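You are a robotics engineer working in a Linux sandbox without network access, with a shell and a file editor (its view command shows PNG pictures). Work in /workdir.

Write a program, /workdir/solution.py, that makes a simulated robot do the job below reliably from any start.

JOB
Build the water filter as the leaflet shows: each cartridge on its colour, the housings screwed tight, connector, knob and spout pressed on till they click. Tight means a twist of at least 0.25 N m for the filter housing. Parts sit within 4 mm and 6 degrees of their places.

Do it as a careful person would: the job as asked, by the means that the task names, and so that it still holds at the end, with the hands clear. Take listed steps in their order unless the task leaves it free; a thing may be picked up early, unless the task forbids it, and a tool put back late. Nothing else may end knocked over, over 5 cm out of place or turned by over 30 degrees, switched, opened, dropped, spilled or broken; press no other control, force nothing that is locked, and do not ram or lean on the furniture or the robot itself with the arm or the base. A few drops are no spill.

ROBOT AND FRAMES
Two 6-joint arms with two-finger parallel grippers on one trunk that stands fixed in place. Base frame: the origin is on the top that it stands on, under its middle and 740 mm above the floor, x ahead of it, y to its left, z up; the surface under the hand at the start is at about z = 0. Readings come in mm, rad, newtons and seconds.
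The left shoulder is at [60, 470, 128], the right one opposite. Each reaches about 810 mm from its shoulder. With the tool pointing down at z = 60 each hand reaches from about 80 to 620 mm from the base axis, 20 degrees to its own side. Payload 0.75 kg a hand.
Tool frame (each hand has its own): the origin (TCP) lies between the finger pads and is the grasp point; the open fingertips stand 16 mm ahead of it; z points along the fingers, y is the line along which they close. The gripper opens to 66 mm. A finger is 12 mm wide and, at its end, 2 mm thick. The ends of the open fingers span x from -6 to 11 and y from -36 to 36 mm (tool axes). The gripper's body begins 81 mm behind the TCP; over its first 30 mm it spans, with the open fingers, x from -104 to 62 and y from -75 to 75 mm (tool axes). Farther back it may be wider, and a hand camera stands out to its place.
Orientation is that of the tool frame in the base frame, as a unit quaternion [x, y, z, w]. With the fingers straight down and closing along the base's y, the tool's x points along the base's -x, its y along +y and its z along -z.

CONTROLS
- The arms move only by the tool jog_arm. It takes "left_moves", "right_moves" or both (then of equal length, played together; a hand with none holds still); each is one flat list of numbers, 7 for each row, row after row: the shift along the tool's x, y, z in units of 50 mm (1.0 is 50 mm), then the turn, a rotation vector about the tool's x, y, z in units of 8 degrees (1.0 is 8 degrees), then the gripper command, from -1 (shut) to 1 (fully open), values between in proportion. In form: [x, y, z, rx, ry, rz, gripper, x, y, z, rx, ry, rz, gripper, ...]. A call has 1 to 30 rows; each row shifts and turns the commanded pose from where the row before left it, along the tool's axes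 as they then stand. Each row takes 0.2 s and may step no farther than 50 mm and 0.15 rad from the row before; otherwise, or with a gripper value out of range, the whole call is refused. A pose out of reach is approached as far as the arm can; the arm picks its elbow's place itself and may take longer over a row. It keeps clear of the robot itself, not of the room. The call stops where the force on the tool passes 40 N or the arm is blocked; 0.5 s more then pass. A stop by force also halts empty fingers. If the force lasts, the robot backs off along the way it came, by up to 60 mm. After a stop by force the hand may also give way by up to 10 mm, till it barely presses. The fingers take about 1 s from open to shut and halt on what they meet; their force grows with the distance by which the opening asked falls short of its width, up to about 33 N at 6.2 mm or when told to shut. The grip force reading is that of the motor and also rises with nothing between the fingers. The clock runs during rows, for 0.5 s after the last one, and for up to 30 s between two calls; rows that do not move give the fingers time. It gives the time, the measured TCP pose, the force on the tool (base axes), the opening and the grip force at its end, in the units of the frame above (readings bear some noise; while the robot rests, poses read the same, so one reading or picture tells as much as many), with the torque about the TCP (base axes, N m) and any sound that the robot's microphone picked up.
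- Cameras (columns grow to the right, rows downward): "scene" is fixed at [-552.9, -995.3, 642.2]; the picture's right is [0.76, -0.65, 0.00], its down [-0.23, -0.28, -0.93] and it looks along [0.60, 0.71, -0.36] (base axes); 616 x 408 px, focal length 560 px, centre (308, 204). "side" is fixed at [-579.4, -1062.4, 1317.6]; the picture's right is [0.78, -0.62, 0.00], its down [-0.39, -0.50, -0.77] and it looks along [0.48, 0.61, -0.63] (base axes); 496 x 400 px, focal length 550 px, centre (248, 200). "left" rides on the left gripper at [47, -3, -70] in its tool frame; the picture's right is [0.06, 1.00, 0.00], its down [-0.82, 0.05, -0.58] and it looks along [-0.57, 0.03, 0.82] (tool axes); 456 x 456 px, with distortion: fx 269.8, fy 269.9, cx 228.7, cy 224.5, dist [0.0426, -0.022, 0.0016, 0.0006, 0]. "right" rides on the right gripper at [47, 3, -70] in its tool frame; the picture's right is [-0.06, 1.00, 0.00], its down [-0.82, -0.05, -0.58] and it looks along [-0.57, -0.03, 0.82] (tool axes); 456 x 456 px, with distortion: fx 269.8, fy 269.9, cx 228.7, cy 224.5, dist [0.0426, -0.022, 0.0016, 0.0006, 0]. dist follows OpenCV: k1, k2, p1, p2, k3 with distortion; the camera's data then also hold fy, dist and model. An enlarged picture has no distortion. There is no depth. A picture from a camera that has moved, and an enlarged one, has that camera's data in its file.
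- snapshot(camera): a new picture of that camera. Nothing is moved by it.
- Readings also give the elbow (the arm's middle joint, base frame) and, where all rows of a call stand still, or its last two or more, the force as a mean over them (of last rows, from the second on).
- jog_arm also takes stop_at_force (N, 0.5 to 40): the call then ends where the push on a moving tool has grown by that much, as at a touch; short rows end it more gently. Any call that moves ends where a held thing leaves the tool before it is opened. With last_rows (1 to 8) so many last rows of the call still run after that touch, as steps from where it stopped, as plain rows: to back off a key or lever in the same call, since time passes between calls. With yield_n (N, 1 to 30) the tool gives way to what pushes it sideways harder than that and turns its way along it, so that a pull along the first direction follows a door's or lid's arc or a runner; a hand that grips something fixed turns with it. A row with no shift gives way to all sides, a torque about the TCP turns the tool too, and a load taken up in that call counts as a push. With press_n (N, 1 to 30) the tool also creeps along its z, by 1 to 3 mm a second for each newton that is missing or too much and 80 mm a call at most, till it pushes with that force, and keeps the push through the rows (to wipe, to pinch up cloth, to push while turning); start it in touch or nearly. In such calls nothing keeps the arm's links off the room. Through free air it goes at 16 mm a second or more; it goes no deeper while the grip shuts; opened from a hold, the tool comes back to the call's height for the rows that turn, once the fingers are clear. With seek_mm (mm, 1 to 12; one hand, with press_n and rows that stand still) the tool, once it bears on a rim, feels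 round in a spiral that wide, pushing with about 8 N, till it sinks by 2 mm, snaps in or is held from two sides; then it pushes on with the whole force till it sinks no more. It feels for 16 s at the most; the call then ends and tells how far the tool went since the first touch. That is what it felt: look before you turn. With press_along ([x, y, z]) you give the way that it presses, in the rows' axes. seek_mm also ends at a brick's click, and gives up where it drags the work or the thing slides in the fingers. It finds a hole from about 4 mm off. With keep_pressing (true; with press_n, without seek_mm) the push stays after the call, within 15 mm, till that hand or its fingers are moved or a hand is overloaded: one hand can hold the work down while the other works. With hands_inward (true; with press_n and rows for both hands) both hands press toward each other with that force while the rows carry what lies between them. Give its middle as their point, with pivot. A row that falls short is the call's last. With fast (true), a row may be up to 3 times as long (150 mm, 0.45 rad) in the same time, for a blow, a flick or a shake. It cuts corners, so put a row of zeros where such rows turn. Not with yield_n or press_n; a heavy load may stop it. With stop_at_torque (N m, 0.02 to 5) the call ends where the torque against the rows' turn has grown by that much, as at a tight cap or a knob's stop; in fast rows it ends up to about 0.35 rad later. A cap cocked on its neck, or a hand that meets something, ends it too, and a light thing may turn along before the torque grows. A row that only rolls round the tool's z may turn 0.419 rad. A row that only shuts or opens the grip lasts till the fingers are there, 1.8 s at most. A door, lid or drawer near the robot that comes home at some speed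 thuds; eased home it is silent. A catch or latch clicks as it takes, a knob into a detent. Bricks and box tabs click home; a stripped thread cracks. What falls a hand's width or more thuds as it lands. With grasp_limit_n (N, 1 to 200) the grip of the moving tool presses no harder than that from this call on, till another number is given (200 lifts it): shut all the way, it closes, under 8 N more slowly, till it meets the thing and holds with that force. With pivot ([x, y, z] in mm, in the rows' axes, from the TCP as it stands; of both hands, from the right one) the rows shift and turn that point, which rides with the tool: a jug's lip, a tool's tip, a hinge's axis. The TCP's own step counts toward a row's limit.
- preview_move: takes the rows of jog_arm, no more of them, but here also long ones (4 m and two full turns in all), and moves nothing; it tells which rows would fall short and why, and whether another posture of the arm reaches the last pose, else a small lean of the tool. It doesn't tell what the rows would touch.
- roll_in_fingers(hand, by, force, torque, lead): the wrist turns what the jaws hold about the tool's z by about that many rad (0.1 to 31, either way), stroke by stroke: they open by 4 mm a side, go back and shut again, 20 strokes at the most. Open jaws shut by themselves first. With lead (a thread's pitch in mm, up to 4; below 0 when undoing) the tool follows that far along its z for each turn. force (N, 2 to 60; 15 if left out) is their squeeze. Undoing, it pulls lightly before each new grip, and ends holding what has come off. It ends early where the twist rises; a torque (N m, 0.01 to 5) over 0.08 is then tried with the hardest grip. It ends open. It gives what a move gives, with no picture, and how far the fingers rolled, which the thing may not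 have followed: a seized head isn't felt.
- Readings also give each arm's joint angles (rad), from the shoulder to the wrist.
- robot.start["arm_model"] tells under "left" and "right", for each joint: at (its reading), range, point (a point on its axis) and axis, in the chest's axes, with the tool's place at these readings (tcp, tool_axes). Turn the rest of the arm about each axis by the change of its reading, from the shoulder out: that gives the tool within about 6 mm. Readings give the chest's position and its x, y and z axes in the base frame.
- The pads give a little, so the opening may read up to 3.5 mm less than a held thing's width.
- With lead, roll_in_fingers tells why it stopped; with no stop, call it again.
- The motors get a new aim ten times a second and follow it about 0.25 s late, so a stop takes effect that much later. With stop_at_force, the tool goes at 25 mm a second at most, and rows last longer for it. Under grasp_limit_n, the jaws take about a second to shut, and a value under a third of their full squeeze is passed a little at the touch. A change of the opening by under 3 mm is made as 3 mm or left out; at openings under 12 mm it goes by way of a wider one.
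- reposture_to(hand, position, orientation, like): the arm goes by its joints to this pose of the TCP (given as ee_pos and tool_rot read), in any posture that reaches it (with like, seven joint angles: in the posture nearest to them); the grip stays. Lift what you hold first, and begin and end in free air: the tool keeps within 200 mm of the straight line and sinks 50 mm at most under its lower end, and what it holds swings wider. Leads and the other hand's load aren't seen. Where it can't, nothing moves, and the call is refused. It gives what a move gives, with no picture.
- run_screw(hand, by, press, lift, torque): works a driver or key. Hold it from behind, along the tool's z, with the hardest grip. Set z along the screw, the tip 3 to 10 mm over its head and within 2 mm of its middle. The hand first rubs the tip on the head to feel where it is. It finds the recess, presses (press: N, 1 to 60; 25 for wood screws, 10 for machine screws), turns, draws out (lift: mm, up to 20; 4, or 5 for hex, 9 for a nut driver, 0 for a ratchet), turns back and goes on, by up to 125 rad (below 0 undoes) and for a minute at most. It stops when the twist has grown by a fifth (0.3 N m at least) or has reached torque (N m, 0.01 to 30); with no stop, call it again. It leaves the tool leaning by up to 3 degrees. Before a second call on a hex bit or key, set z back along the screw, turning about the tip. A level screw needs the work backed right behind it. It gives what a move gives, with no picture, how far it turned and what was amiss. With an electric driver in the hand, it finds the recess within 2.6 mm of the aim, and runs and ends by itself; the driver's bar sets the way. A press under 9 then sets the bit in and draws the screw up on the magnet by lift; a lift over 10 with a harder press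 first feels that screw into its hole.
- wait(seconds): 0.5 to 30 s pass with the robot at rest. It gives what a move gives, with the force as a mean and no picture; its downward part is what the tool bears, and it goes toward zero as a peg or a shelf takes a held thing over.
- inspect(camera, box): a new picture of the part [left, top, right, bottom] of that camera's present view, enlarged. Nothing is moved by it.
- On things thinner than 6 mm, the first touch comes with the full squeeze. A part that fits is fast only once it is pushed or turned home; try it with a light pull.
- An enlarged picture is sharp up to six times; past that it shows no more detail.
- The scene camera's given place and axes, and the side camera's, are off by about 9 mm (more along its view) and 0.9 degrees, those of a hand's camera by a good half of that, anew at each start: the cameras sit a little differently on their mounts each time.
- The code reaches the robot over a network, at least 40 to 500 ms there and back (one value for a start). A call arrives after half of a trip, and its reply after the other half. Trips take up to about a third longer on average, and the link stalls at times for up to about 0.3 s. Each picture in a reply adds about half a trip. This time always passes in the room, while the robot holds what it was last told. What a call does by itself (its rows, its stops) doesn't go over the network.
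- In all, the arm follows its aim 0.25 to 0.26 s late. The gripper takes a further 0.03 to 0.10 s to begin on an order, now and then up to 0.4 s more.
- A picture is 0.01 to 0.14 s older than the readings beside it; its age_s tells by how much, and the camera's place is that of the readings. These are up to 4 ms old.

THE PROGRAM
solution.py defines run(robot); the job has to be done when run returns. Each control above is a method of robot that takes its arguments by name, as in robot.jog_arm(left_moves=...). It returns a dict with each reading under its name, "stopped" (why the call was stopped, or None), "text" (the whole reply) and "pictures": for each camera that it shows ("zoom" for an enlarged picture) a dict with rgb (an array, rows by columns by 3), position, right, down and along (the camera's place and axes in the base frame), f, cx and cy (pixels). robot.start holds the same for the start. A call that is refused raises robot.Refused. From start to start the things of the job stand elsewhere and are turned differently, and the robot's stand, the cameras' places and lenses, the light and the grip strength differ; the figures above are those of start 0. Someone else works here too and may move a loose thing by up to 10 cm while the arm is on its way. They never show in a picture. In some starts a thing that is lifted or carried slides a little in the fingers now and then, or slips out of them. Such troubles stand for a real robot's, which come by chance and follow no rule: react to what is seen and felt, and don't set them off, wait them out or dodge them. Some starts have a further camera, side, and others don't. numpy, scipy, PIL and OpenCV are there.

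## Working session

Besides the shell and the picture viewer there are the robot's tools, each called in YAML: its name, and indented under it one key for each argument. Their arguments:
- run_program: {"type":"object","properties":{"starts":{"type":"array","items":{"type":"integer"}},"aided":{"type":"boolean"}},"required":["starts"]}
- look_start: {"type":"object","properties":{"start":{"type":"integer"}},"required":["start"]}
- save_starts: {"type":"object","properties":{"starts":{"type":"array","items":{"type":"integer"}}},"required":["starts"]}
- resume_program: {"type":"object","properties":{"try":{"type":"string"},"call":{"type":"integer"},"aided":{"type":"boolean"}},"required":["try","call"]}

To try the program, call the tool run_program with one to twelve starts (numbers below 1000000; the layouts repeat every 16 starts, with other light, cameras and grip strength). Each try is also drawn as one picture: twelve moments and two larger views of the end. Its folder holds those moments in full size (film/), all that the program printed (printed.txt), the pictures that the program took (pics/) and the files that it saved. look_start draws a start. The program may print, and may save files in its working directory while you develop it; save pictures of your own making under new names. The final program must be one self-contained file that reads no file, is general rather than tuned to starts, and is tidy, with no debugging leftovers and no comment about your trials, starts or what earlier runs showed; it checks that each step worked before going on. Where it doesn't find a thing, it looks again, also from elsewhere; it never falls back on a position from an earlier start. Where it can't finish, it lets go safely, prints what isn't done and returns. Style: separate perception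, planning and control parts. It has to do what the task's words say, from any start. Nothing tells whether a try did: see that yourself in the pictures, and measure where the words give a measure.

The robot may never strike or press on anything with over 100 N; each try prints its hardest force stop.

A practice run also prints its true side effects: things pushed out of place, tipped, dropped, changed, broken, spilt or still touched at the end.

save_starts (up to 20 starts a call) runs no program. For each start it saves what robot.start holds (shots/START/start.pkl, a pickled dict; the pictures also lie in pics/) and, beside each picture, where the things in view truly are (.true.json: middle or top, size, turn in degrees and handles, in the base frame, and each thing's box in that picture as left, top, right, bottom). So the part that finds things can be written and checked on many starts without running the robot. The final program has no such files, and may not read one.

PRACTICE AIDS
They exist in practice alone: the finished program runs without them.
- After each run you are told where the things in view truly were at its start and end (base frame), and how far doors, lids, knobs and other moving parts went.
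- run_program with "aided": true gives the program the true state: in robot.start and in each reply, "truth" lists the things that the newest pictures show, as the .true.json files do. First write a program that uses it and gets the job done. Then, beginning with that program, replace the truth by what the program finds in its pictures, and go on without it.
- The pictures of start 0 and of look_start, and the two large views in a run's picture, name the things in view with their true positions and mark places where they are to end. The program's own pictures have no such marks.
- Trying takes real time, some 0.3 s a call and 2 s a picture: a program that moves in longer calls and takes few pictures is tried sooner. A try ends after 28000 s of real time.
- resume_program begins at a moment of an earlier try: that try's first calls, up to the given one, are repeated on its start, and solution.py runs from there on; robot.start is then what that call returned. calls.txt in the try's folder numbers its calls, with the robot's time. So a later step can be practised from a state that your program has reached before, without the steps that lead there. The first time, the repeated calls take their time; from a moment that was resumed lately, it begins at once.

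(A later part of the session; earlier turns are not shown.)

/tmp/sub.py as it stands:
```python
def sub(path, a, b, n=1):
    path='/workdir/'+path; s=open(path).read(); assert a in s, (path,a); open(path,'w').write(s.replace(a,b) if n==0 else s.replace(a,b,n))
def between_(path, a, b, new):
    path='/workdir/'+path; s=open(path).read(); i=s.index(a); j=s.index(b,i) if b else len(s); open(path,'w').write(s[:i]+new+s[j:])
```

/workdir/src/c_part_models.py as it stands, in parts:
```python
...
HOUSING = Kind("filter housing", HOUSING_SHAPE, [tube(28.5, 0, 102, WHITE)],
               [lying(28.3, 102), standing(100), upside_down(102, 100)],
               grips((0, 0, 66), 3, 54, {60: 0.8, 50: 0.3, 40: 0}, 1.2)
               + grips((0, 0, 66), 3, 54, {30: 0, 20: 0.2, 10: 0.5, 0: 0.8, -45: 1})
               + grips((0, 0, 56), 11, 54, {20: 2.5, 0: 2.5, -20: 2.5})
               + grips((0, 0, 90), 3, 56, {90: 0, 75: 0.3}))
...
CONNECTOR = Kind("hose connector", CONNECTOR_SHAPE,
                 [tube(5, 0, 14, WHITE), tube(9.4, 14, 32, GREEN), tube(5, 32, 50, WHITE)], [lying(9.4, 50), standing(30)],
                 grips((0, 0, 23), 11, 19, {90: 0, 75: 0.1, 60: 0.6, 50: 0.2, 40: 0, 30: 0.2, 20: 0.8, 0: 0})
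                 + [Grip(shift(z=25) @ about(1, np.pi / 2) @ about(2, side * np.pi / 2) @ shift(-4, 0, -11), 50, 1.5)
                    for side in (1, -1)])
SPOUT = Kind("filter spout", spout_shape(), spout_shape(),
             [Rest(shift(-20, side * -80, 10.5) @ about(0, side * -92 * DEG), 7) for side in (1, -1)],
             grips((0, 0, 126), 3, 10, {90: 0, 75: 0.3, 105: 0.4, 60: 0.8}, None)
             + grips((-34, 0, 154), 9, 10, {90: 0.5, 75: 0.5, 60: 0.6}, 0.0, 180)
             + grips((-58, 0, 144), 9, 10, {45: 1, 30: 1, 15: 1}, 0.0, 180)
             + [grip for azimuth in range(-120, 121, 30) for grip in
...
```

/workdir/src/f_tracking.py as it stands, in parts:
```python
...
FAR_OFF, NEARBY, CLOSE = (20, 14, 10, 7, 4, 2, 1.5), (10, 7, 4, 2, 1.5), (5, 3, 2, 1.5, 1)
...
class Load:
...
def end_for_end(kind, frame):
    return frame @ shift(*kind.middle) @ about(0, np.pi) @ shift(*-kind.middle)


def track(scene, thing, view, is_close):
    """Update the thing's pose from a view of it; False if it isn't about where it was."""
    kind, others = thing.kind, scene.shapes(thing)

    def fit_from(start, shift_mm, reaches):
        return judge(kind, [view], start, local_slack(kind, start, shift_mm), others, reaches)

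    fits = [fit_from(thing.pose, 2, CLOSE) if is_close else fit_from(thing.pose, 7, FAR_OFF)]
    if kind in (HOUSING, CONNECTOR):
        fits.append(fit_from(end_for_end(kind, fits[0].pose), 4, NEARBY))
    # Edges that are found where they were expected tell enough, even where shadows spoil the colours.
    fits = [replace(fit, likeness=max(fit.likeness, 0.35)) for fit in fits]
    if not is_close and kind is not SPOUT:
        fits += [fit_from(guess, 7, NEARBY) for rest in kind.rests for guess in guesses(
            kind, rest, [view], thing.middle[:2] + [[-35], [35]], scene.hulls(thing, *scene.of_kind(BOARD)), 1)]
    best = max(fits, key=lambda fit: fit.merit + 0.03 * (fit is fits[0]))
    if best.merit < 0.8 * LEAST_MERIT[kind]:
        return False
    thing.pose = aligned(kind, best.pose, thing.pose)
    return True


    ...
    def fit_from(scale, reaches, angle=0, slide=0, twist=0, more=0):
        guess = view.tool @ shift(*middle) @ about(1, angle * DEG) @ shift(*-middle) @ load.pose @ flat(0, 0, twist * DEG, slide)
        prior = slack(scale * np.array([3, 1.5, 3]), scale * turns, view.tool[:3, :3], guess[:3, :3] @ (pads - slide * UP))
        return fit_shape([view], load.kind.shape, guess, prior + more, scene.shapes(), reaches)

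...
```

```bash
cd /workdir/dev; cat t22.py; cat replay.py; cat log.py; cat mk.sh build.sh; ls /workdir /workdir/runs 2>/dev/null | head -80
```

```text
exec(open('replay.py').read())
# t22.py track|track_load|track_base KINDWORD runs... : replays logged uses, compares with truth
what,word=sys.argv[1:3]; FITS=[]
_fs=fit_shape
def fit_shape(*a,**k): f=_fs(*a,**k); FITS.append(f); return f
for pat in sys.argv[3:]:
  for d in sorted(glob.glob(f'/workdir/runs/{pat}*')):
    if not os.path.exists(d+'/views.pkl'): continue
    name=os.path.basename(d); R,K=load_run(name)
    for n,r in enumerate(R):
        for nm,st,a,b in r.get('uses',[]):
            if nm!=what: continue
            S=mkscene(st); kind=S.things[a].kind if nm=='track' else KINDS[a[0]]
            if word not in kind.name: continue
            v=mkview(r,K); FITS.clear()
            if nm=='track': t=S.things[a]; P0=t.pose; ok=track(S,t,v,b); P=t.pose
            else: l=mkload(a); P0=v.tool@l.pose; ok=track_load(S,v,l); P=v.tool@l.pose
            m,m0=carry(P,kind.middle),carry(P0,kind.middle); T=[x for x in r['truth'] if x['name']==kind.name]
            T=min(T,key=lambda x:np.linalg.norm(x['centre']-m)) if T else dict(centre=m*np.nan,yaw=np.nan,tilt=np.nan)
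            dd=difference(P,P0); line='%s #%d %s moved %.1f turned %.0f dz %.0f yaw %.1f/%.0f tilt %.0f/%.0f '%(name[:3]+name[9:],n,ok,np.linalg.norm(m-m0),np.linalg.norm(dd[3:])/DEG,m[2]-T['centre'][2],wrap(heading(P)+np.pi/2)/DEG,T['yaw'],angle_between(P[:3,2],UP)/DEG,T['tilt'])+' '.join('%.2f/%.2f/%d'%(f.score,f.likeness,f.count) for f in FITS[:int(os.environ.get('N',3))])
            if eval(os.environ.get('IF','True')): print(line,flush=True)
exec(open('/workdir/dev/common.py').read())
def load_run(name):
    d=glob.glob(f'/workdir/runs/{name}*')[0]; D=pickle.load(open(d+'/views.pkl','rb')); K={}
    for side,(e,m) in D['arms'].items():
        K[side]=Linkage(side,m); K[side].errors=e; K[side].calibrated=True
    return D['views'],K
def mkview(r,K):
    p=dict(r['pic']); p['rgb']=cv2.imdecode(p['rgb'],1); return View(p,K[r['side']],r['joints'],r['opening'])
def mkscene(st):
    S=Scene()
    for n,p in st['things']:
        if n==BASE.name: S.base.pose=p.copy(); S.things.append(S.base)
        else: S.things.append(Thing(KINDS[n],p.copy()))
    for k,(n,p) in enumerate(st['mounted']): S.mount(STEPS[k],p[2,3]) if isinstance(n,str) else S.mount(STEPS[n],p)
    S.fences=[Solid(f,h,BLACK) for f,h in st['fences']]
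    return S
def mkload(l): return l and Load(KINDS[l[0]],Grip(l[1],l[2],0),l[3].copy())
def replay(r,K,verbose=True):
    v=mkview(r,K); im=v.rgb.copy(); im[~v.clear]=im[~v.clear]//2+np.uint8([0,0,50]); out=[]
    for name,st,a,b in r.get('uses',[]):
        S=mkscene(st)
        if name=='track': t=S.things[a]; ok=track(S,t,v,b); draw(v,t.kind.shape,t.pose,S.shapes(t),im=im)
        elif name=='seated':
            step=STEPS[a]; o=seated_pose(S,step,[v],b); ok=is_seated(o); draw(v,step.kind.shape,S.base.pose@step.pose(b)@(np.eye(4) if o is None else o),S.shapes(),im=im)
        else:
            l=mkload(a); held=placed(l.kind.shape,v.tool@l.pose) if l else []
            if name=='track_load': ok=track_load(S,v,l); draw(v,l.kind.shape,v.tool@l.pose,S.shapes(),im=im)
            else:
                ok=track_base(S,v,l,(carry(S.base.pose,(*OUTLET,60)) if b is True else None) if isinstance(b,bool) else b) if name=='track_base' else refind_base(S,v,l); draw(v,S.base.kind.shape,S.base.pose,S.shapes(S.base)+held,im=im)
        out.append((name,ok))
    if verbose: print(out)
    return im
if __name__=='__main__' and sys.argv[0].endswith('replay.py'):
    R,K=load_run(sys.argv[1]); ims=[]
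    for n in map(int,sys.argv[2:]):
        im=cv2.resize(replay(R[n],K),(456,456)); cv2.putText(im,'#%d'%n,(4,18),0,.6,(255,255,0),2); ims.append(im)
    grid(ims,min(3,len(ims)) if len(ims)!=4 else 2)


# ---------------- practice only: logging, checkpoints
import pickle, time, base64, traceback
np.set_printoptions(precision=1, suppress=True, linewidth=250)
T0 = time.time()
DEV = dict(calls=0, truth={}, trace=open('trace.txt', 'w'), views=[], last=None, pics=0, t=0)
import builtins
OUT = builtins.print
def note(*a): OUT(*a, file=DEV['trace'], flush=True)
def say(*a): note('!', *a)
def print(*a): say('TROUBLE', *a, 'call', DEV['calls']); OUT(str(a[0])[:70])
class Counting:
    def __init__(s, r): s.r = r; s.start = r.start; s.Refused = r.Refused
    def __getattr__(s, name):
        f = getattr(s.r, name)
        def call(**kw):
            DEV['calls'] += 1
            try: rep = f(**kw)
            except s.r.Refused as e: say('REFUSED', name, str(e)[:200]); raise
            DEV['t'] = rep.get('t', DEV['t']); DEV['last'] = rep
            if rep.get('pictures'): DEV['truth'] = rep.get('truth') or []; DEV['pics'] += 1
            if rep.get('stopped'): say('  STOPPED', name, rep['stopped'], 'call', DEV['calls'])
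            if rep.get('heard'): say('  HEARD', rep['heard'], 'call', DEV['calls'])
            if name == 'roll_in_fingers': say('  rolled', rep.get('fingers rolled'), rep.get('strokes'))
            return rep
        return call
def truth_near(name, p):
    t = [x for x in DEV['truth'] if x['name'] == name]
    return min(t, key=lambda x: np.linalg.norm(np.array(x['centre']) - p)) if t else None
def tstr(name, p):
    t = truth_near(name, p)
    return '' if not t else 'TRUE %s y%.0f t%s z%s' % (np.array(t['centre']), t['yaw'], t['tilt'], t['foot_top_z'])
_as_view = Arm.as_view
def as_view(self, p):
    v = _as_view(self, p); v.number = len(DEV['views'])
    DEV['views'].append(dict(side=self.side, pic={k: (cv2.imencode('.png', np.ascontiguousarray(p[k]))[1] if k == 'rgb' else p[k]) for k in p}, joints=v.joints, opening=v.opening, call=DEV['calls'], truth=DEV['truth']))
    return v
Arm.as_view = as_view
def scene_state(S):
    return dict(things=[(t.kind.name, t.pose.copy()) for t in S.things], mounted=[(STEPS.index(k), t.pose[2, 3]) for k, t in S.mounted.items()],
                fences=[(s.frame, s.half) for s in S.fences])
def load_state(l): return l and (l.kind.name, l.grip.tool, l.grip.width, l.pose.copy())
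def fitstr(): return ' '.join('%.2f/%.2f/%d' % (f.score, f.likeness, f.count) for f in DEV['fits'][:7])
def wrap_tracker(name):
    fn = globals()[name]
    def w(scene, *a):
        DEV['fits'] = []
        view = a[1] if name == 'track' else a[0]
        obj = a[0] if name == 'track' else a[1] if name == 'track_load' else scene.base
        before = obj.pose.copy()
        DEV['views'][view.number].setdefault('uses', []).append((name, scene_state(scene), scene.things.index(obj) if name == 'track' else load_state(a[1]), a[2] if len(a) > 2 else None))
        r = fn(scene, *a)
        d = difference(obj.pose, before)
        p = view.tool @ obj.pose if name == 'track_load' else obj.pose
        mid = carry(p, obj.kind.middle if 'base' not in name else [0, 0, 29])
        (note if r else say)('   %s #%d %s %s d%s r%s at %s %s' % (name, view.number, r, fitstr(), d[:3], d[3:] / DEG, mid, tstr(obj.kind.name, mid)))
        return r
    globals()[name] = w
for _n in ('track', 'track_base', 'track_load', 'refind_base'): wrap_tracker(_n)
_seated_pose = seated_pose
def seated_pose(scene, step, views, height):
    if not views: return _seated_pose(scene, step, views, height)
    DEV['views'][views[0].number].setdefault('uses', []).append(('seated', scene_state(scene), STEPS.index(step), height)); DEV['fits'] = []
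    o = _seated_pose(scene, step, views, height); p = carry(scene.base.pose @ step.pose(height), step.kind.middle)
    m = [f.merit for f in DEV['fits']]
    say('  seated #%d %s %.2f vs %.2f' % (views[0].number, is_seated(o), m[0], max(m[1:])), *(() if o is None else (o[:3, 3], turn_vector(o[:3, :3]) / DEG)), tstr(step.kind.name, p))
    return o
_fit_shape = fit_shape
def fit_shape(*a, **k):
    f = _fit_shape(*a, **k); DEV.setdefault('fits', []).append(f); return f
_roll = Arm.roll
def roll(self, to, pace, **k):
    try: _roll(self, to, pace, **k)
    finally: note('      %d roll to %.2f pace %.2f q6 %.2f twist %.2f f%s at %s w%.1f' % (DEV['calls'], to, pace, self.joints[5], -np.array(DEV['last'][self.side + '_wrist_torque']) @ self.tool[:3, 2], self.force, self.tool[:3, 3], self.opening))
Arm.roll = roll
_step = Stroke.step
def step_(self, advance, is_guided=False):
    try: _step(self, advance, is_guided)
    finally:
        a = self.arm; f = a.force; lat = f - self.along * (f @ self.along)
        lag = (carry(a.linkage.true_tool(a.aim), self.point) - carry(a.tool, self.point)) @ self.along
        note('      %d adv%.1f left%.1f off%.1f tw%.1f push%.0f(%.0f) lag%.1f lat%.0f w%.1f' % (DEV['calls'], advance, self.left, np.linalg.norm(self.aside), np.linalg.norm(difference(self.goal, a.tool)[3:]) / DEG, self.push, -f @ self.along, lag, np.linalg.norm(lat), a.opening))
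Stroke.step = step_
def wrap_method(cls, name):
    fn = getattr(cls, name)
    def w(self, *a, **k):
        note('  >', name, DEV['calls'])
        r = fn(self, *a, **k)
        if name == 'pick': say('  picked w%.1f grip %.1f' % (self.arm.opening, DEV['last'][self.arm.side + '_gripper_force']))
        if name == 'enter': say('  enter', r, 'left %.1f push %.0f' % (a[1].left, a[1].push), 'call', DEV['calls'])
        return r
    setattr(cls, name, w)
for _n in ('approach', 'pass_on', 'pick', 'hover', 'release', 'set_down', 'insert', 'enter', 'tighten', 'recover'): wrap_method(Job, _n)
_plan_step = plan_step
def plan_step(linkages, scene, step, failures):
    tr = _plan_step(linkages, scene, step, failures)
    say(' plan %s at %s %s slope %.0f cost %.1f' % (step.kind.name, tr.thing.middle[:2].round(), 'LR'[linkages.index(tr.linkage)], np.degrees(np.arcsin(-tr.grip.tool[2, 2])), tr.cost),
        'f' * int(tr.grip.tool[2, 0] > .01), 'PASS' * len(tr.passes), '' if tr.table_pose is None else 'STAGE %s up %.0f' % (tr.table_pose[:3, 3], tr.table_pose[2, 2]))
    return tr
KINDS = {k.name: k for k in [BASE, RING, BOARD, HOLDER, HOUSING, CONNECTOR, KNOB, SPOUT, LEAFLET, *CARTRIDGES.values()]}
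def save(job, index):
    c = job.cell
    st = dict(index=index, calls=DEV['calls'], scene=scene_state(c.scene), arm=c.arms.index(job.arm), parked=[a in c.parked for a in c.arms],
              arms=[dict(errors=a.linkage.errors, mount=a.linkage.mount, aim=a.aim, known=a.aim_is_known, jaws=a.jaws) for a in c.arms])
    pickle.dump(st, open('ck%02d.pkl' % index, 'wb'))
def restore(job, st):
    c = job.cell; S = c.scene
    for a, d, p in zip(c.arms, st['arms'], st['parked']):
        a.linkage.errors, a.linkage.mount, a.linkage.calibrated = d['errors'], d['mount'], True
        a.aim, a.aim_is_known, a.jaws = d['aim'], d['known'], d['jaws']
        if p: c.parked.add(a)
    for n, p in st['scene']['things']:
        if n == BASE.name: S.base.pose = p; S.things.append(S.base)
        else: S.things.append(Thing(KINDS[n], p))
    for k, (n, p) in enumerate(st['scene']['mounted']): S.mount(STEPS[k], p[2, 3]) if isinstance(n, str) else S.mount(STEPS[n], p)
    S.fences = [Solid(f, h, BLACK) for f, h in st['scene']['fences']]
    job.arm = c.arms[st['arm']]; DEV['calls'] += st['calls']
def dev_run(robot, checkpoint=None, steps=None):
    robot = Counting(robot); job = None
    try:
        if checkpoint: robot.start = robot.wait(seconds=0.5)
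        job = Job(robot); first = 0
        if checkpoint:
            st = pickle.loads(base64.b64decode(checkpoint)); restore(job, st); first = st['index']
        else:
            job.cell.survey(); S = job.scene
            say('surveyed %.0fs' % (time.time() - T0), 'missing', [k.name for k in KINDS.values() if k is not BASE and S.missing(k) > 0], 'base', S.base.pose[:2, 3], round(heading(S.base.pose) / DEG))
        for i in (steps if steps is not None else range(first, len(STEPS))):
            save(job, i); say('STEP %d call %d t %.0f real %.0f' % (i, DEV['calls'], DEV['t'], time.time() - T0))
            job.do(STEPS[i])
        save(job, i + 1); say('END call %d t %.0f real %.0f' % (DEV['calls'], DEV['t'], time.time() - T0))
        OUT('DONE', 'calls', DEV['calls'], 'real %.0f' % (time.time() - T0))
    except Trouble as e:
        say('GIVEN UP', e); OUT('GIVEN UP', e, 'call', DEV['calls'])
    except Exception:
        say('call', DEV['calls'], traceback.format_exc()); OUT(traceback.format_exc()[-300:])
    try: job.finish()
    except Exception: say('call', DEV['calls'], traceback.format_exc()); OUT(traceback.format_exc()[-300:])
    if job: pickle.dump(dict(views=DEV['views'], arms={a.side: (a.linkage.errors, a.linkage.mount) for a in job.cell.arms}), open('views.pkl', 'wb'))
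#!/bin/bash
# mk.sh STEPS [RUNDIR CKINDEX]: practice build; STEPS is a python expression or None
cd /workdir
if [ -n "$2" ]; then CK="'$(base64 -w0 runs/$2/ck$(printf %02d $3).pkl)'"; python3 -c "import pickle;print('resume at call',pickle.load(open('runs/$2/ck%02d.pkl'%$3,'rb'))['calls'])"; else CK=None; fi
printf "\ndef run(robot): dev_run(robot, $CK, $1)\n" > /tmp/tail.py
dev/build.sh dev/log.py $EXTRA /tmp/tail.py; python3 -m py_compile solution.py && rm -rf __pycache__
#!/bin/bash
# build.sh [extra files]: solution.py from the sources, with optional practice code appended
cd /workdir; cat src/*.py "$@" > solution.py
/workdir:
dev
pics
runs
shots
solution.py
src
start0

/workdir/runs:
002_start3
003_start7
004_start3
005_start3
006_start3
007_start19
007_start3
007_start6
008_start3
008_start8
009_start3
010_start8
011_start3
012_start3
013_start3
014_start3
015_start3
016_start3
017_start3
018_start3
019_start3
020_start3
021_start3
022_start3
023_start3
024_start3
025_start3
026_start3
027_start3
027_start6
028_start3
029_start0
029_start1
030_start2
030_start3
030_start4
030_start5
030_start6
030_start7
030_start8
031_start10
031_start11
031_start12
031_start13
031_start14
031_start15
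031_start9
032_start3
033_start3
034_start3
035_start3
036_start3
037_start3
038_start3
039_start32
039_start33
039_start34
039_start36
039_start37
039_start38
039_start39
039_start41
039_start42
039_start43
039_start44
039_start47
040_start43
041_start0
042_start0
043_start0
```

```bash
cd /workdir/dev; (IF='not ok or np.linalg.norm(dd[3:])/DEG>30' timeout 550 python3 t22.py track housing 039 > /tmp/o1.txt 2>&1 &  IF='not ok or np.linalg.norm(dd[3:])/DEG>30' timeout 550 python3 t22.py track connector 039 > /tmp/o2.txt 2>&1; wait); cat /tmp/o1.txt /tmp/o2.txt
```

```text
03932 #103 True moved 8.8 turned 180 dz -4 yaw 54.9/56 tilt 90/90 0.40/0.53/160 0.73/0.62/178 0.10/0.22/176
03932 #104 True moved 2.5 turned 179 dz -3 yaw 55.3/56 tilt 90/90 0.32/0.55/254 0.59/0.62/294
03932 #107 True moved 6.6 turned 180 dz -2 yaw -119.8/-29 tilt 90/90 0.36/0.61/173 0.74/0.74/188 0.14/0.18/189
03932 #108 True moved 2.1 turned 179 dz -2 yaw 60.6/-29 tilt 90/90 0.32/0.59/253 0.57/0.69/284
03932 #111 True moved 6.1 turned 180 dz -2 yaw 60.1/-29 tilt 90/90 0.47/0.55/181 0.69/0.70/214 0.16/0.12/199
03932 #112 True moved 1.7 turned 179 dz -2 yaw -119.8/-29 tilt 90/90 0.44/0.52/254 0.72/0.70/308
03932 #115 True moved 3.1 turned 180 dz -0 yaw -60.0/-149 tilt 90/90 0.48/0.47/173 0.59/0.56/221 0.09/0.22/129
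03932 #116 True moved 2.1 turned 179 dz -0 yaw 120.0/-149 tilt 90/90 0.41/0.41/233 0.52/0.50/317
03932 #119 True moved 21.3 turned 179 dz -1 yaw 119.3/-150 tilt 90/90 0.54/0.52/182 0.65/0.65/198 0.09/0.34/153
03932 #123 True moved 20.5 turned 180 dz -0 yaw 119.8/-149 tilt 90/90 0.53/0.43/142 0.64/0.56/190 0.12/0.10/216
03932 #124 True moved 1.7 turned 179 dz 0 yaw 120.5/-149 tilt 90/90 0.39/0.39/216 0.52/0.49/293
03932 #127 True moved 14.9 turned 177 dz -0 yaw -58.7/-147 tilt 90/90 0.58/0.30/116 0.68/0.50/173 0.07/0.26/119
03932 #128 True moved 1.3 turned 180 dz -1 yaw 122.4/-147 tilt 90/90 0.39/0.30/177 0.51/0.46/272
03937 #72 False moved 0.0 turned 0 dz 1 yaw -120.0/149 tilt 90/90 0.13/0.21/178 0.11/0.19/216 0.14/0.34/151
03944 #74 True moved 2.2 turned 179 dz -2 yaw -99.9/83 tilt 89/90 0.50/0.35/262 0.71/0.08/148
03934 #85 False moved 0.0 turned 0 dz -1 yaw 26.7/-30 tilt 90/90 0.00/0.00/144 0.00/-0.00/158
```

```bash
cd /workdir/dev; (timeout 550 python3 t22.py track spout 039 > /tmp/o1.txt 2>&1 &  IF='not ok or np.linalg.norm(m-m0)>2.5' timeout 550 python3 t22.py track_load housing 039 > /tmp/o2.txt 2>&1; wait); cat /tmp/o1.txt /tmp/o2.txt
```

```text
03934 #93 True moved 0.8 turned 1 dz 34 yaw -37.3/-37 tilt 3/3 0.86/0.55/54
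03934 #94 True moved 0.7 turned 0 dz 33 yaw -37.3/-37 tilt 3/3 0.90/0.41/88
03937 #119 True moved 2.3 turned 1 dz 34 yaw -29.9/-30 tilt 3/3 0.74/0.22/41
03937 #120 True moved 0.3 turned 0 dz 34 yaw -29.8/-30 tilt 3/3 0.81/0.13/58
03937 #124 True moved 4.1 turned 1 dz 34 yaw -29.3/-30 tilt 3/3 0.78/0.21/41
03937 #125 True moved 0.1 turned 1 dz 34 yaw -29.8/-30 tilt 3/3 0.78/0.12/58
03937 #129 True moved 4.1 turned 1 dz 34 yaw -29.4/-30 tilt 3/3 0.85/0.20/43
03937 #130 True moved 0.6 turned 1 dz 34 yaw -29.9/-30 tilt 3/3 0.91/0.13/58
03937 #134 True moved 0.4 turned 0 dz 35 yaw -29.8/-30 tilt 3/3 0.66/0.24/54
03937 #138 True moved 1.5 turned 1 dz 35 yaw -30.0/-30 tilt 3/3 0.76/0.20/43
03937 #142 True moved 0.3 turned 1 dz 35 yaw -29.8/-30 tilt 3/3 0.73/0.20/43
03937 #146 True moved 0.6 turned 0 dz 35 yaw -29.3/-30 tilt 3/3 0.76/0.21/51
03937 #147 True moved 0.5 turned 1 dz 34 yaw -29.8/-30 tilt 3/3 0.84/0.13/57
03943 #104 True moved 1.8 turned 1 dz 35 yaw -33.2/-33 tilt 4/3 0.72/0.57/47
03943 #105 True moved 0.2 turned 0 dz 35 yaw -33.2/-33 tilt 4/3 0.77/0.53/58
03943 #107 True moved 4.3 turned 2 dz 34 yaw -30.0/-30 tilt 2/3 0.88/0.22/86
03943 #108 True moved 0.9 turned 0 dz 34 yaw -30.0/-30 tilt 2/3 0.80/0.40/115
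03943 #118 False moved 0.0 turned 0 dz 54 yaw 150.0/-10 tilt 60/92 0.20/0.47/125
03943 #122 True moved 2.0 turned 1 dz -3 yaw 162.5/-10 tilt 93/92 0.66/0.45/114
03943 #123 True moved 0.4 turned 1 dz -3 yaw 163.0/-10 tilt 94/92 0.63/0.42/152
03943 #125 True moved 3.6 turned 2 dz 37 yaw -29.4/-30 tilt 1/1 0.73/0.52/81
03943 #126 True moved 1.2 turned 1 dz 37 yaw -29.6/-30 tilt 2/1 0.81/0.51/97
03943 #128 True moved 4.7 turned 2 dz 37 yaw 29.1/31 tilt 3/2 0.47/0.45/103
03943 #129 True moved 0.1 turned 0 dz 38 yaw 29.4/30 tilt 3/2 0.53/0.42/132
03944 #93 True moved 3.3 turned 0 dz 35 yaw -40.6/-41 tilt 4/3 0.79/0.54/41
03944 #94 True moved 0.6 turned 1 dz 35 yaw -40.1/-41 tilt 4/3 0.82/0.53/57
03944 #96 True moved 12.4 turned 4 dz 36 yaw -29.1/-31 tilt 5/2 0.72/0.00/82
03944 #98 True moved 12.5 turned 4 dz 35 yaw -29.0/-31 tilt 4/2 0.76/0.01/80
03944 #100 True moved 12.8 turned 4 dz 35 yaw -28.7/-31 tilt 4/2 0.75/0.01/80
03944 #102 False moved 0.0 turned 0 dz 54 yaw -30.0/146 tilt 60/92 0.22/0.37/113
03932 #81 False moved 0.0 turned 0 dz 0 yaw -167.8/-77 tilt 2/2 0.36/0.00/112 0.35/0.00/110 0.17/0.00/129
03932 #85 False moved 0.0 turned 0 dz -0 yaw -168.0/-78 tilt 3/3 0.36/0.00/113 0.33/0.00/109 0.14/0.00/140
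03932 #89 False moved 0.0 turned 0 dz -3 yaw -19.1/-11 tilt 89/89 0.35/0.00/111 0.41/0.00/120 0.10/0.00/125
03932 #92 False moved 0.0 turned 0 dz -3 yaw 117.2/-164 tilt 1/2 0.15/0.00/98 0.32/0.00/87 0.10/0.00/70
03932 #96 False moved 0.0 turned 0 dz 4 yaw -147.2/-73 tilt 89/86 0.08/0.00/95 0.11/0.00/90 0.06/0.00/60
03932 #99 False moved 0.0 turned 0 dz -1 yaw -167.5/-87 tilt 2/3 0.25/0.00/106 0.25/0.00/104 0.08/0.00/116
03932 #100 False moved 0.0 turned 0 dz -1 yaw -167.4/-87 tilt 0/1 0.17/0.00/71 0.21/0.00/76 0.09/0.00/42
03932 #114 False moved 0.0 turned 0 dz -2 yaw -143.4/-146 tilt 89/93 0.17/0.00/277 0.25/0.00/259 0.18/0.00/224
03932 #117 False moved 0.0 turned 0 dz -0 yaw -48.4/6 tilt 1/179 0.20/0.00/151 0.22/0.00/160 0.40/0.00/122
03932 #118 False moved 0.0 turned 0 dz 1 yaw -154.6/-139 tilt 89/98 0.18/0.00/95 0.28/0.00/93 0.20/0.00/96
03932 #121 False moved 0.0 turned 0 dz 9 yaw -18.3/41 tilt 1/179 0.21/0.00/293 0.31/0.00/292 0.35/0.00/207
03932 #122 False moved 0.0 turned 0 dz 1 yaw -153.1/-146 tilt 89/92 0.25/0.00/200 0.30/0.00/196 0.27/0.00/212
03932 #126 True moved 6.9 turned 1 dz -0 yaw -151.3/-150 tilt 89/89 0.26/0.00/97 0.50/0.00/106 0.28/0.00/93
03934 #71 False moved 0.0 turned 0 dz -2 yaw -46.8/44 tilt 0/1 0.38/0.00/55 0.30/0.00/57 0.27/0.00/39
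03937 #67 True moved 20.1 turned 1 dz 35 yaw -131.0/-8 tilt 1/1 0.47/0.00/149 0.47/0.00/141 0.47/0.00/153
03937 #71 False moved 0.0 turned 0 dz 1 yaw -40.8/146 tilt 89/87 0.33/0.00/129 0.29/0.00/147 0.34/0.00/126
03937 #86 False moved 0.0 turned 0 dz 0 yaw -41.0/151 tilt 89/91 0.30/0.00/142 0.24/0.00/134 0.26/0.00/145
03937 #90 True moved 9.9 turned 0 dz 9 yaw -131.8/-8 tilt 0/1 0.40/0.00/181 0.54/0.00/176 0.55/0.00/176
03937 #104 False moved 0.0 turned 0 dz -1 yaw -56.9/-72 tilt 2/2 0.37/0.00/184 0.35/0.00/186 0.22/0.00/189
03943 #73 False moved 0.0 turned 0 dz -0 yaw 94.8/-176 tilt 1/1 0.36/0.00/188 0.38/0.00/188 0.33/0.00/196
03943 #79 False moved 0.0 turned 0 dz -1 yaw -25.4/63 tilt 2/2 0.34/0.00/194 0.38/0.00/197 0.19/0.00/206
03944 #63 True moved 2.8 turned 0 dz -1 yaw 23.2/-38 tilt 1/1 0.35/0.00/134 0.60/0.00/131 0.61/0.00/131
03944 #69 False moved 0.0 turned 0 dz -4 yaw -67.0/21 tilt 2/3 0.22/0.00/115 0.28/0.00/114 0.14/0.00/124
03944 #70 False moved 0.0 turned 0 dz -4 yaw -66.9/21 tilt 0/1 0.19/0.00/38 0.31/0.00/33 0.00/0.00/0
03947 #65 True moved 3.5 turned 3 dz -2 yaw -103.9/-16 tilt 3/1 0.30/0.00/198 0.39/0.00/204 0.22/0.00/213
03947 #66 False moved 0.0 turned 0 dz -2 yaw -103.8/-16 tilt 0/2 0.35/0.00/201 0.36/0.00/192 0.36/0.00/202
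```

```bash
cd /workdir/dev; python3 replay.py 039_start44 73 74 75 && cp /tmp/m.png /tmp/m1.png; python3 replay.py 039_start37 66 67 90; grep -a -n "#6[4-9]\|#7[0-2]\|#8[89]\|#9[01]" ../runs/039_start37/trace.txt | cut -c1-260
```

```text
[('track', True)]
[('track', True)]
[('track_load', True)]
[('track_base', True), ('track_load', True)]
[('track_base', True), ('track_load', True)]
[('track_base', True), ('track_load', True)]
466:   track_base #64 True 0.71/0.64/34 d[-0.8  0.3  0.2] r[0.1 0.  0. ] at [237.6  87.   30.3] TRUE [238.  85.  29.] y48 t0 z[0.0, 58.0]
467:   track_load #64 True 0.42/0.00/123 0.50/0.00/124 0.50/0.00/124 0.47/0.00/136 0.42/0.00/135 0.47/0.00/128 0.41/0.00/129 d[-1.2 -0.5  0. ] r[ 0.4 -0.9  0.6] at [223.9  71.8 115.1] TRUE [224.  70.  99.] y-8 t0 z[48.0, 150.0]
495:   track_base #65 True 0.58/0.60/48 d[ 0.1 -0.1 -0.1] r[ 0.  0. -0.] at [237.7  86.9  30.3] TRUE [238.  85.  29.] y48 t0 z[0.0, 58.0]
496:   track_load #65 True 0.53/0.00/127 0.55/0.00/125 0.51/0.00/131 0.46/0.00/144 0.46/0.00/144 0.42/0.00/132 0.36/0.00/149 d[-0.7 -0.2 -0.7] r[ 0.1 -1.   0.2] at [223.9  71.9 114.5] TRUE [224.  71.  99.] y-7 t0 z[48.0, 150.0]
526:   track_base #66 True 0.53/0.60/47 d[-0.2 -0.   0. ] r[ 0.   0.  -0.1] at [237.5  86.9  30.3] TRUE [238.  85.  29.] y48 t0 z[0.0, 58.0]
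527:   track_load #66 True 0.47/0.00/139 0.52/0.00/135 0.52/0.00/140 0.46/0.00/150 0.41/0.00/152 0.48/0.00/150 0.26/0.00/164 d[-0.4 -0.2 -0.4] r[ 0.2 -0.9  0.3] at [224.1  71.  113.5] TRUE [224.  70.  99.] y-8 t0 z[48.0, 150.0]
553:   track_base #67 True 0.77/0.65/48 d[ 0.  0. -0.] r[0. 0. 0.] at [237.6  86.9  30.3] TRUE [238.  85.  29.] y48 t0 z[0.0, 58.0]
554:   track_load #67 True 0.47/0.00/149 0.47/0.00/141 0.47/0.00/153 0.52/0.00/158 0.48/0.00/166 0.56/0.00/152 0.47/0.00/153 d[17.9  0.1 -9.2] r[-0.1 -0.8 -0.2] at [220.5  74.  136.5] TRUE [221.  73. 102.] y-8 t1 z[51.0, 154.0]
557:   track_base #68 True 0.69/0.57/48 d[-0.1  0.   0. ] r[-0.  0.  0.] at [237.5  87.   30.3] TRUE [238.  85.  29.] y48 t0 z[0.0, 58.0]
558:   track_load #68 True 0.54/0.00/154 0.56/0.00/155 0.55/0.00/153 0.52/0.00/152 0.31/0.00/149 0.25/0.00/139 0.36/0.00/189 d[-0.2  0.  -0.1] r[-0.  -0.4 -0. ] at [220.3  74.2 136.3] TRUE [221.  73. 102.] y-8 t1 z[51.0, 154.0]
561:   track_base #69 True 0.69/0.56/48 d[ 0.  0. -0.] r[-0. -0. -0.] at [237.6  87.   30.3] TRUE [238.  85.  29.] y48 t0 z[0.0, 58.0]
562:   track_load #69 True 0.54/0.00/154 0.57/0.00/153 0.55/0.00/155 0.53/0.00/153 0.40/0.00/148 0.24/0.00/135 0.36/0.00/190 d[-0. -0. -0.] r[-0.  -0.1 -0. ] at [220.2  74.2 136.3] TRUE [221.  73. 102.] y-8 t1 z[51.0, 154.0]
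565:   track_base #70 True 0.71/0.55/48 d[-0.  -0.1 -0. ] r[0.  0.1 0. ] at [237.6  86.9  30.3] TRUE [238.  85.  29.] y48 t0 z[0.0, 58.0]
566:   track_load #70 True 0.54/0.00/154 0.57/0.00/155 0.56/0.00/152 0.53/0.00/152 0.34/0.00/151 0.32/0.00/137 0.34/0.00/192 d[-0.  0. -0.] r[ 0.  -0.1  0. ] at [220.2  74.2 136.1] TRUE [221.  73. 102.] y-8 t1 z[51.0, 154.0]
587:!    track_load #71 False 0.33/0.00/129 0.29/0.00/147 0.34/0.00/126 0.29/0.00/130 0.29/0.00/132 0.27/0.00/121 0.26/0.00/151 d[0. 0. 0.] r[0. 0. 0.] at [377.6 -22.7  66.2] TRUE [395.   6.  65.] y146 t87 z[24.0, 107.0]
609:!    track #72 False 0.13/0.21/178 0.14/0.34/151 0.11/0.35/171 d[0. 0. 0.] r[0. 0. 0.] at [380.  -20.   28.5] TRUE [397.   9.  28.] y149 t90 z[-11.0, 66.0]
762:   track #88 True 0.63/0.80/248 d[-0.2 -0.3 -0.2] r[-0.2  0.1  0. ] at [418.5  55.6  26.5] TRUE [418.  55.  28.] y150 t90 z[-11.0, 66.0]
781:   track_base #89 True 0.72/0.77/102 0.71/0.76/102 d[ 0.2 -3.4 -0.1] r[-0.3  0.1  0.3] at [237.9  83.5  29.9] TRUE [238.  82.  29.] y48 t0 z[0.0, 58.0]
782:   track_load #89 True 0.26/0.00/264 0.52/0.00/262 0.36/0.00/228 0.35/0.00/215 0.43/0.00/177 0.33/0.00/183 0.52/0.00/262 d[-0.9 -0.4  0.2] r[ 0.1 -0.8  0.4] at [227.2  74.1 230.5] TRUE [228.  72. 231.] y-9 t2 z[179.0, 283.0]
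801:   track_base #90 True 0.55/0.64/65 d[-0.1  0.2  0.1] r[-0.   0.  -0.1] at [237.7  83.7  30. ] TRUE [238.  82.  29.] y48 t0 z[0.0, 58.0]
802:   track_load #90 True 0.40/0.00/181 0.54/0.00/176 0.55/0.00/176 0.55/0.00/183 0.51/0.00/196 0.45/0.00/196 0.55/0.00/174 d[ 3.6  0.1 -1.8] r[-0.1  0.9 -0.2] at [226.4  66.9 114.4] TRUE [227.  66. 111.] y-8 t1 z[59.0, 163.0]
822:   track_base #91 True 0.61/0.70/198 d[ 0.1 -0.4 -0.7] r[ 0.1  0.1 -0.1] at [237.9  83.2  29.3] TRUE [238.  82.  29.] y48 t0 z[0.0, 58.0]
823:!   seated #91 True 0.54 vs 0.54 [-0.   0.7 -1.2] [-0.5 -0.  -0. ] TRUE [224.  67.  99.] y-8 t0 z[48.0, 150.0]
```

View /tmp/m1.png

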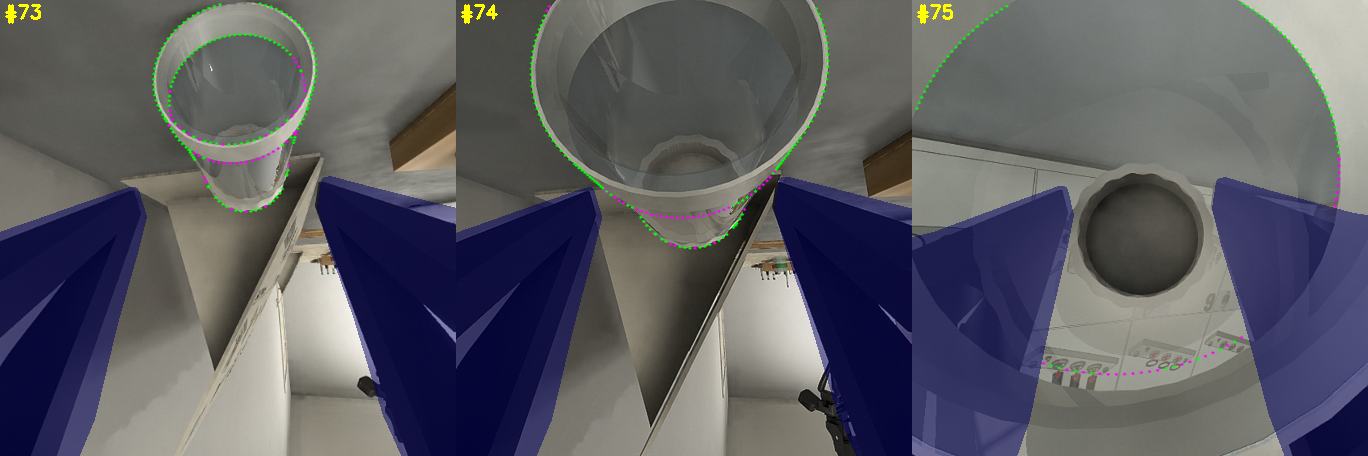

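View /tmp/m.png

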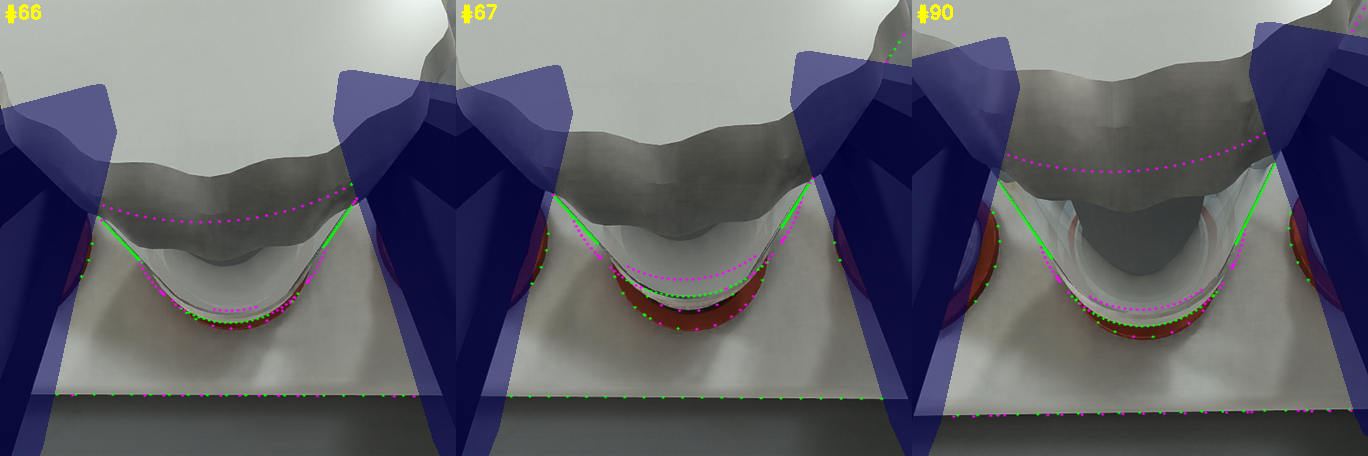

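```bash
cd /workdir; cat > /tmp/e.py <<'EOF'
exec(open('/tmp/sub.py').read())
between_('src/f_tracking.py','''    fits = [fit_from(thing.pose, 2, CLOSE) if is_close''','''    if not is_close and kind is not SPOUT:''','''    near = fit_from(thing.pose, 2, CLOSE) if is_close else fit_from(thing.pose, 7, FAR_OFF)
    if kind in (HOUSING, CONNECTOR):
        turned = fit_from(end_for_end(kind, near.pose), 4, NEARBY)
        near = turned if turned.merit > near.merit + 0.03 and turned.score > near.score else near
    # Edges that are found where they were expected tell enough, even where shadows spoil the colours.
    fits = [replace(near, likeness=max(near.likeness, 0.35))]
''')
EOF
cat /tmp/sub.py; python3 /tmp/e.py; sed -n 36,60p src/f_tracking.py; cd dev; for s in 34 37 43 44; do echo == $s; grep -a "plan filter spout\|enter\|TROUBLE" ../runs/039_start$s/trace.txt | grep -a -A12 "plan filter spout" | grep -a "^!" | cut -c1-150 | head -24; done; python3 t22.py track_load spout 039 | cut -c1-170
```

```text
def sub(path, a, b, n=1):
    path='/workdir/'+path; s=open(path).read(); assert a in s, (path,a); open(path,'w').write(s.replace(a,b) if n==0 else s.replace(a,b,n))
def between_(path, a, b, new):
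    path='/workdir/'+path; s=open(path).read(); i=s.index(a); j=s.index(b,i) if b else len(s); open(path,'w').write(s[:i]+new+s[j:])
    return frame @ shift(*kind.middle) @ about(0, np.pi) @ shift(*-kind.middle)


def track(scene, thing, view, is_close):
    """Update the thing's pose from a view of it; False if it isn't about where it was."""
    kind, others = thing.kind, scene.shapes(thing)

    def fit_from(start, shift_mm, reaches):
        return judge(kind, [view], start, local_slack(kind, start, shift_mm), others, reaches)

    near = fit_from(thing.pose, 2, CLOSE) if is_close else fit_from(thing.pose, 7, FAR_OFF)
    if kind in (HOUSING, CONNECTOR):
        turned = fit_from(end_for_end(kind, near.pose), 4, NEARBY)
        near = turned if turned.merit > near.merit + 0.03 and turned.score > near.score else near
    # Edges that are found where they were expected tell enough, even where shadows spoil the colours.
    fits = [replace(near, likeness=max(near.likeness, 0.35))]
    if not is_close and kind is not SPOUT:
        fits += [fit_from(guess, 7, NEARBY) for rest in kind.rests for guess in guesses(
            kind, rest, [view], thing.middle[:2] + [[-35], [35]], scene.hulls(thing, *scene.of_kind(BOARD)), 1)]
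    best = max(fits, key=lambda fit: fit.merit + 0.03 * (fit is fits[0]))
    if best.merit < 0.8 * LEAST_MERIT[kind]:
        return False
    thing.pose = aligned(kind, best.pose, thing.pose)
    return True

== 34
!  plan filter spout at [ 363. -308.] R slope 75 cost 0.8 f  
!   enter True left -5.2 push 15 call 968
== 37
!  plan filter spout at [ 327. -315.] R slope 15 cost 7.0  PASS 
! TROUBLE filter spout: it has gone from its place call 1282
!  plan filter spout at [ 328. -315.] R slope 15 cost 6.6  PASS 
! TROUBLE filter spout: it has gone from its place call 1308
!  plan filter spout at [ 327. -315.] R slope 15 cost 6.7  PASS 
! TROUBLE filter spout: it has gone from its place call 1335
!  plan filter spout at [ 327. -315.] R slope 15 cost 6.5  PASS 
! TROUBLE filter spout: it has gone from its place call 1350
!  plan filter spout at [ 327. -315.] R slope 15 cost 7.0  PASS 
! TROUBLE filter spout: it has gone from its place call 1365
!  plan filter spout at [ 327. -315.] R slope 15 cost 6.8  PASS 
! TROUBLE filter spout: it has gone from its place call 1380
!  plan filter spout at [ 327. -315.] R slope 15 cost 7.0  PASS 
! TROUBLE filter spout: it has gone from its place call 1406
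== 43
!  plan filter spout at [ 412. -291.] R slope 75 cost 6.2  PASS 
! TROUBLE filter spout: it can't be made out over its place call 1500
!  plan filter spout at [170. 274.] L slope 15 cost 9.7  PASSPASS 
! TROUBLE filter spout: it has gone from its place call 1524
!  plan filter spout at [159. 278.] L slope -0 cost 9.5  PASSPASS 
!   enter True left -2.5 push 14 call 1646
== 44
!  plan filter spout at [365. -82.] R slope 75 cost 7.4  PASS 
! TROUBLE filter spout: it has gone from its place call 960
!  plan filter spout at [ 313. -199.] R slope -0 cost 4.8  PASS 
! TROUBLE filter spout: it has gone from its place call 987
! TROUBLE filter spout: no hand can take the filter spout to its place call 1019
! TROUBLE filter spout: no hand can take the filter spout to its place call 1020
! TROUBLE filter spout: no hand can take the filter spout to its place call 1021
! TROUBLE filter spout: no hand can take the filter spout to its place call 1022
! TROUBLE filter spout: no hand can take the filter spout to its place call 1023
03934 #95 True moved 3.1 turned 8 dz 31 yaw -100.1/-96 tilt 2/1 0.56/0.00/42 0.67/0.00/38 0.68/0.00/36
03934 #96 True moved 0.3 turned 0 dz 31 yaw -91.6/-96 tilt 1/2 1.00/0.00/25 1.00/0.00/27 1.00/0.00/26
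03943 #106 True moved 0.6 turned 1 dz 34 yaw -29.0/-30 tilt 1/3 0.65/0.00/51 0.50/0.00/103 0.45/0.00/98
03943 #109 True moved 4.6 turned 1 dz 34 yaw 80.0/80 tilt 1/1 0.26/0.00/59 0.29/0.00/61 0.29/0.00/59
03943 #113 True moved 1.3 turned 3 dz 35 yaw 82.8/80 tilt 1/0 0.62/0.00/68 0.61/0.00/69 0.65/0.00/68
03943 #117 True moved 2.6 turned 6 dz 19 yaw 145.9/152 tilt 60/60 0.67/0.00/67 0.75/0.00/68 0.78/0.00/66
03943 #124 True moved 3.3 turned 9 dz 38 yaw -39.2/-30 tilt 0/1 0.71/0.00/146 0.77/0.00/149 0.74/0.00/147
03943 #127 True moved 0.4 turned 0 dz 35 yaw 30.5/31 tilt 1/2 0.91/0.00/34 0.42/0.00/86 0.49/0.00/87
03943 #130 True moved 0.6 turned 2 dz 37 yaw 77.3/84 tilt 1/4 0.43/0.00/100 0.34/0.00/105 0.36/0.00/104
03943 #131 True moved 10.5 turned 6 dz 36 yaw 78.9/82 tilt 6/5 0.37/0.00/221 0.38/0.00/221 0.39/0.00/220
03944 #95 True moved 1.5 turned 1 dz 33 yaw -29.3/-31 tilt 1/2 0.45/0.00/48 0.43/0.00/103 0.37/0.00/101
03944 #97 True moved 0.0 turned 0 dz 36 yaw -30.6/-31 tilt 7/2 0.81/0.00/41 0.46/0.00/82 0.46/0.00/70
03944 #99 True moved 0.0 turned 0 dz 36 yaw -30.6/-31 tilt 7/2 0.79/0.00/43 0.47/0.00/84 0.46/0.00/71
03944 #101 True moved 0.1 turned 0 dz 19 yaw -30.7/-30 tilt 60/58 0.62/0.00/39 0.39/0.00/81 0.47/0.00/74
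```

```bash
cd /workdir/dev; python3 replay.py 039_start34 93 94 95 96 >/dev/null && cp /tmp/m.png /tmp/m1.png; python3 replay.py 039_start43 109 113 124 128 130 131 > /dev/null
```

```text
(no output)
```

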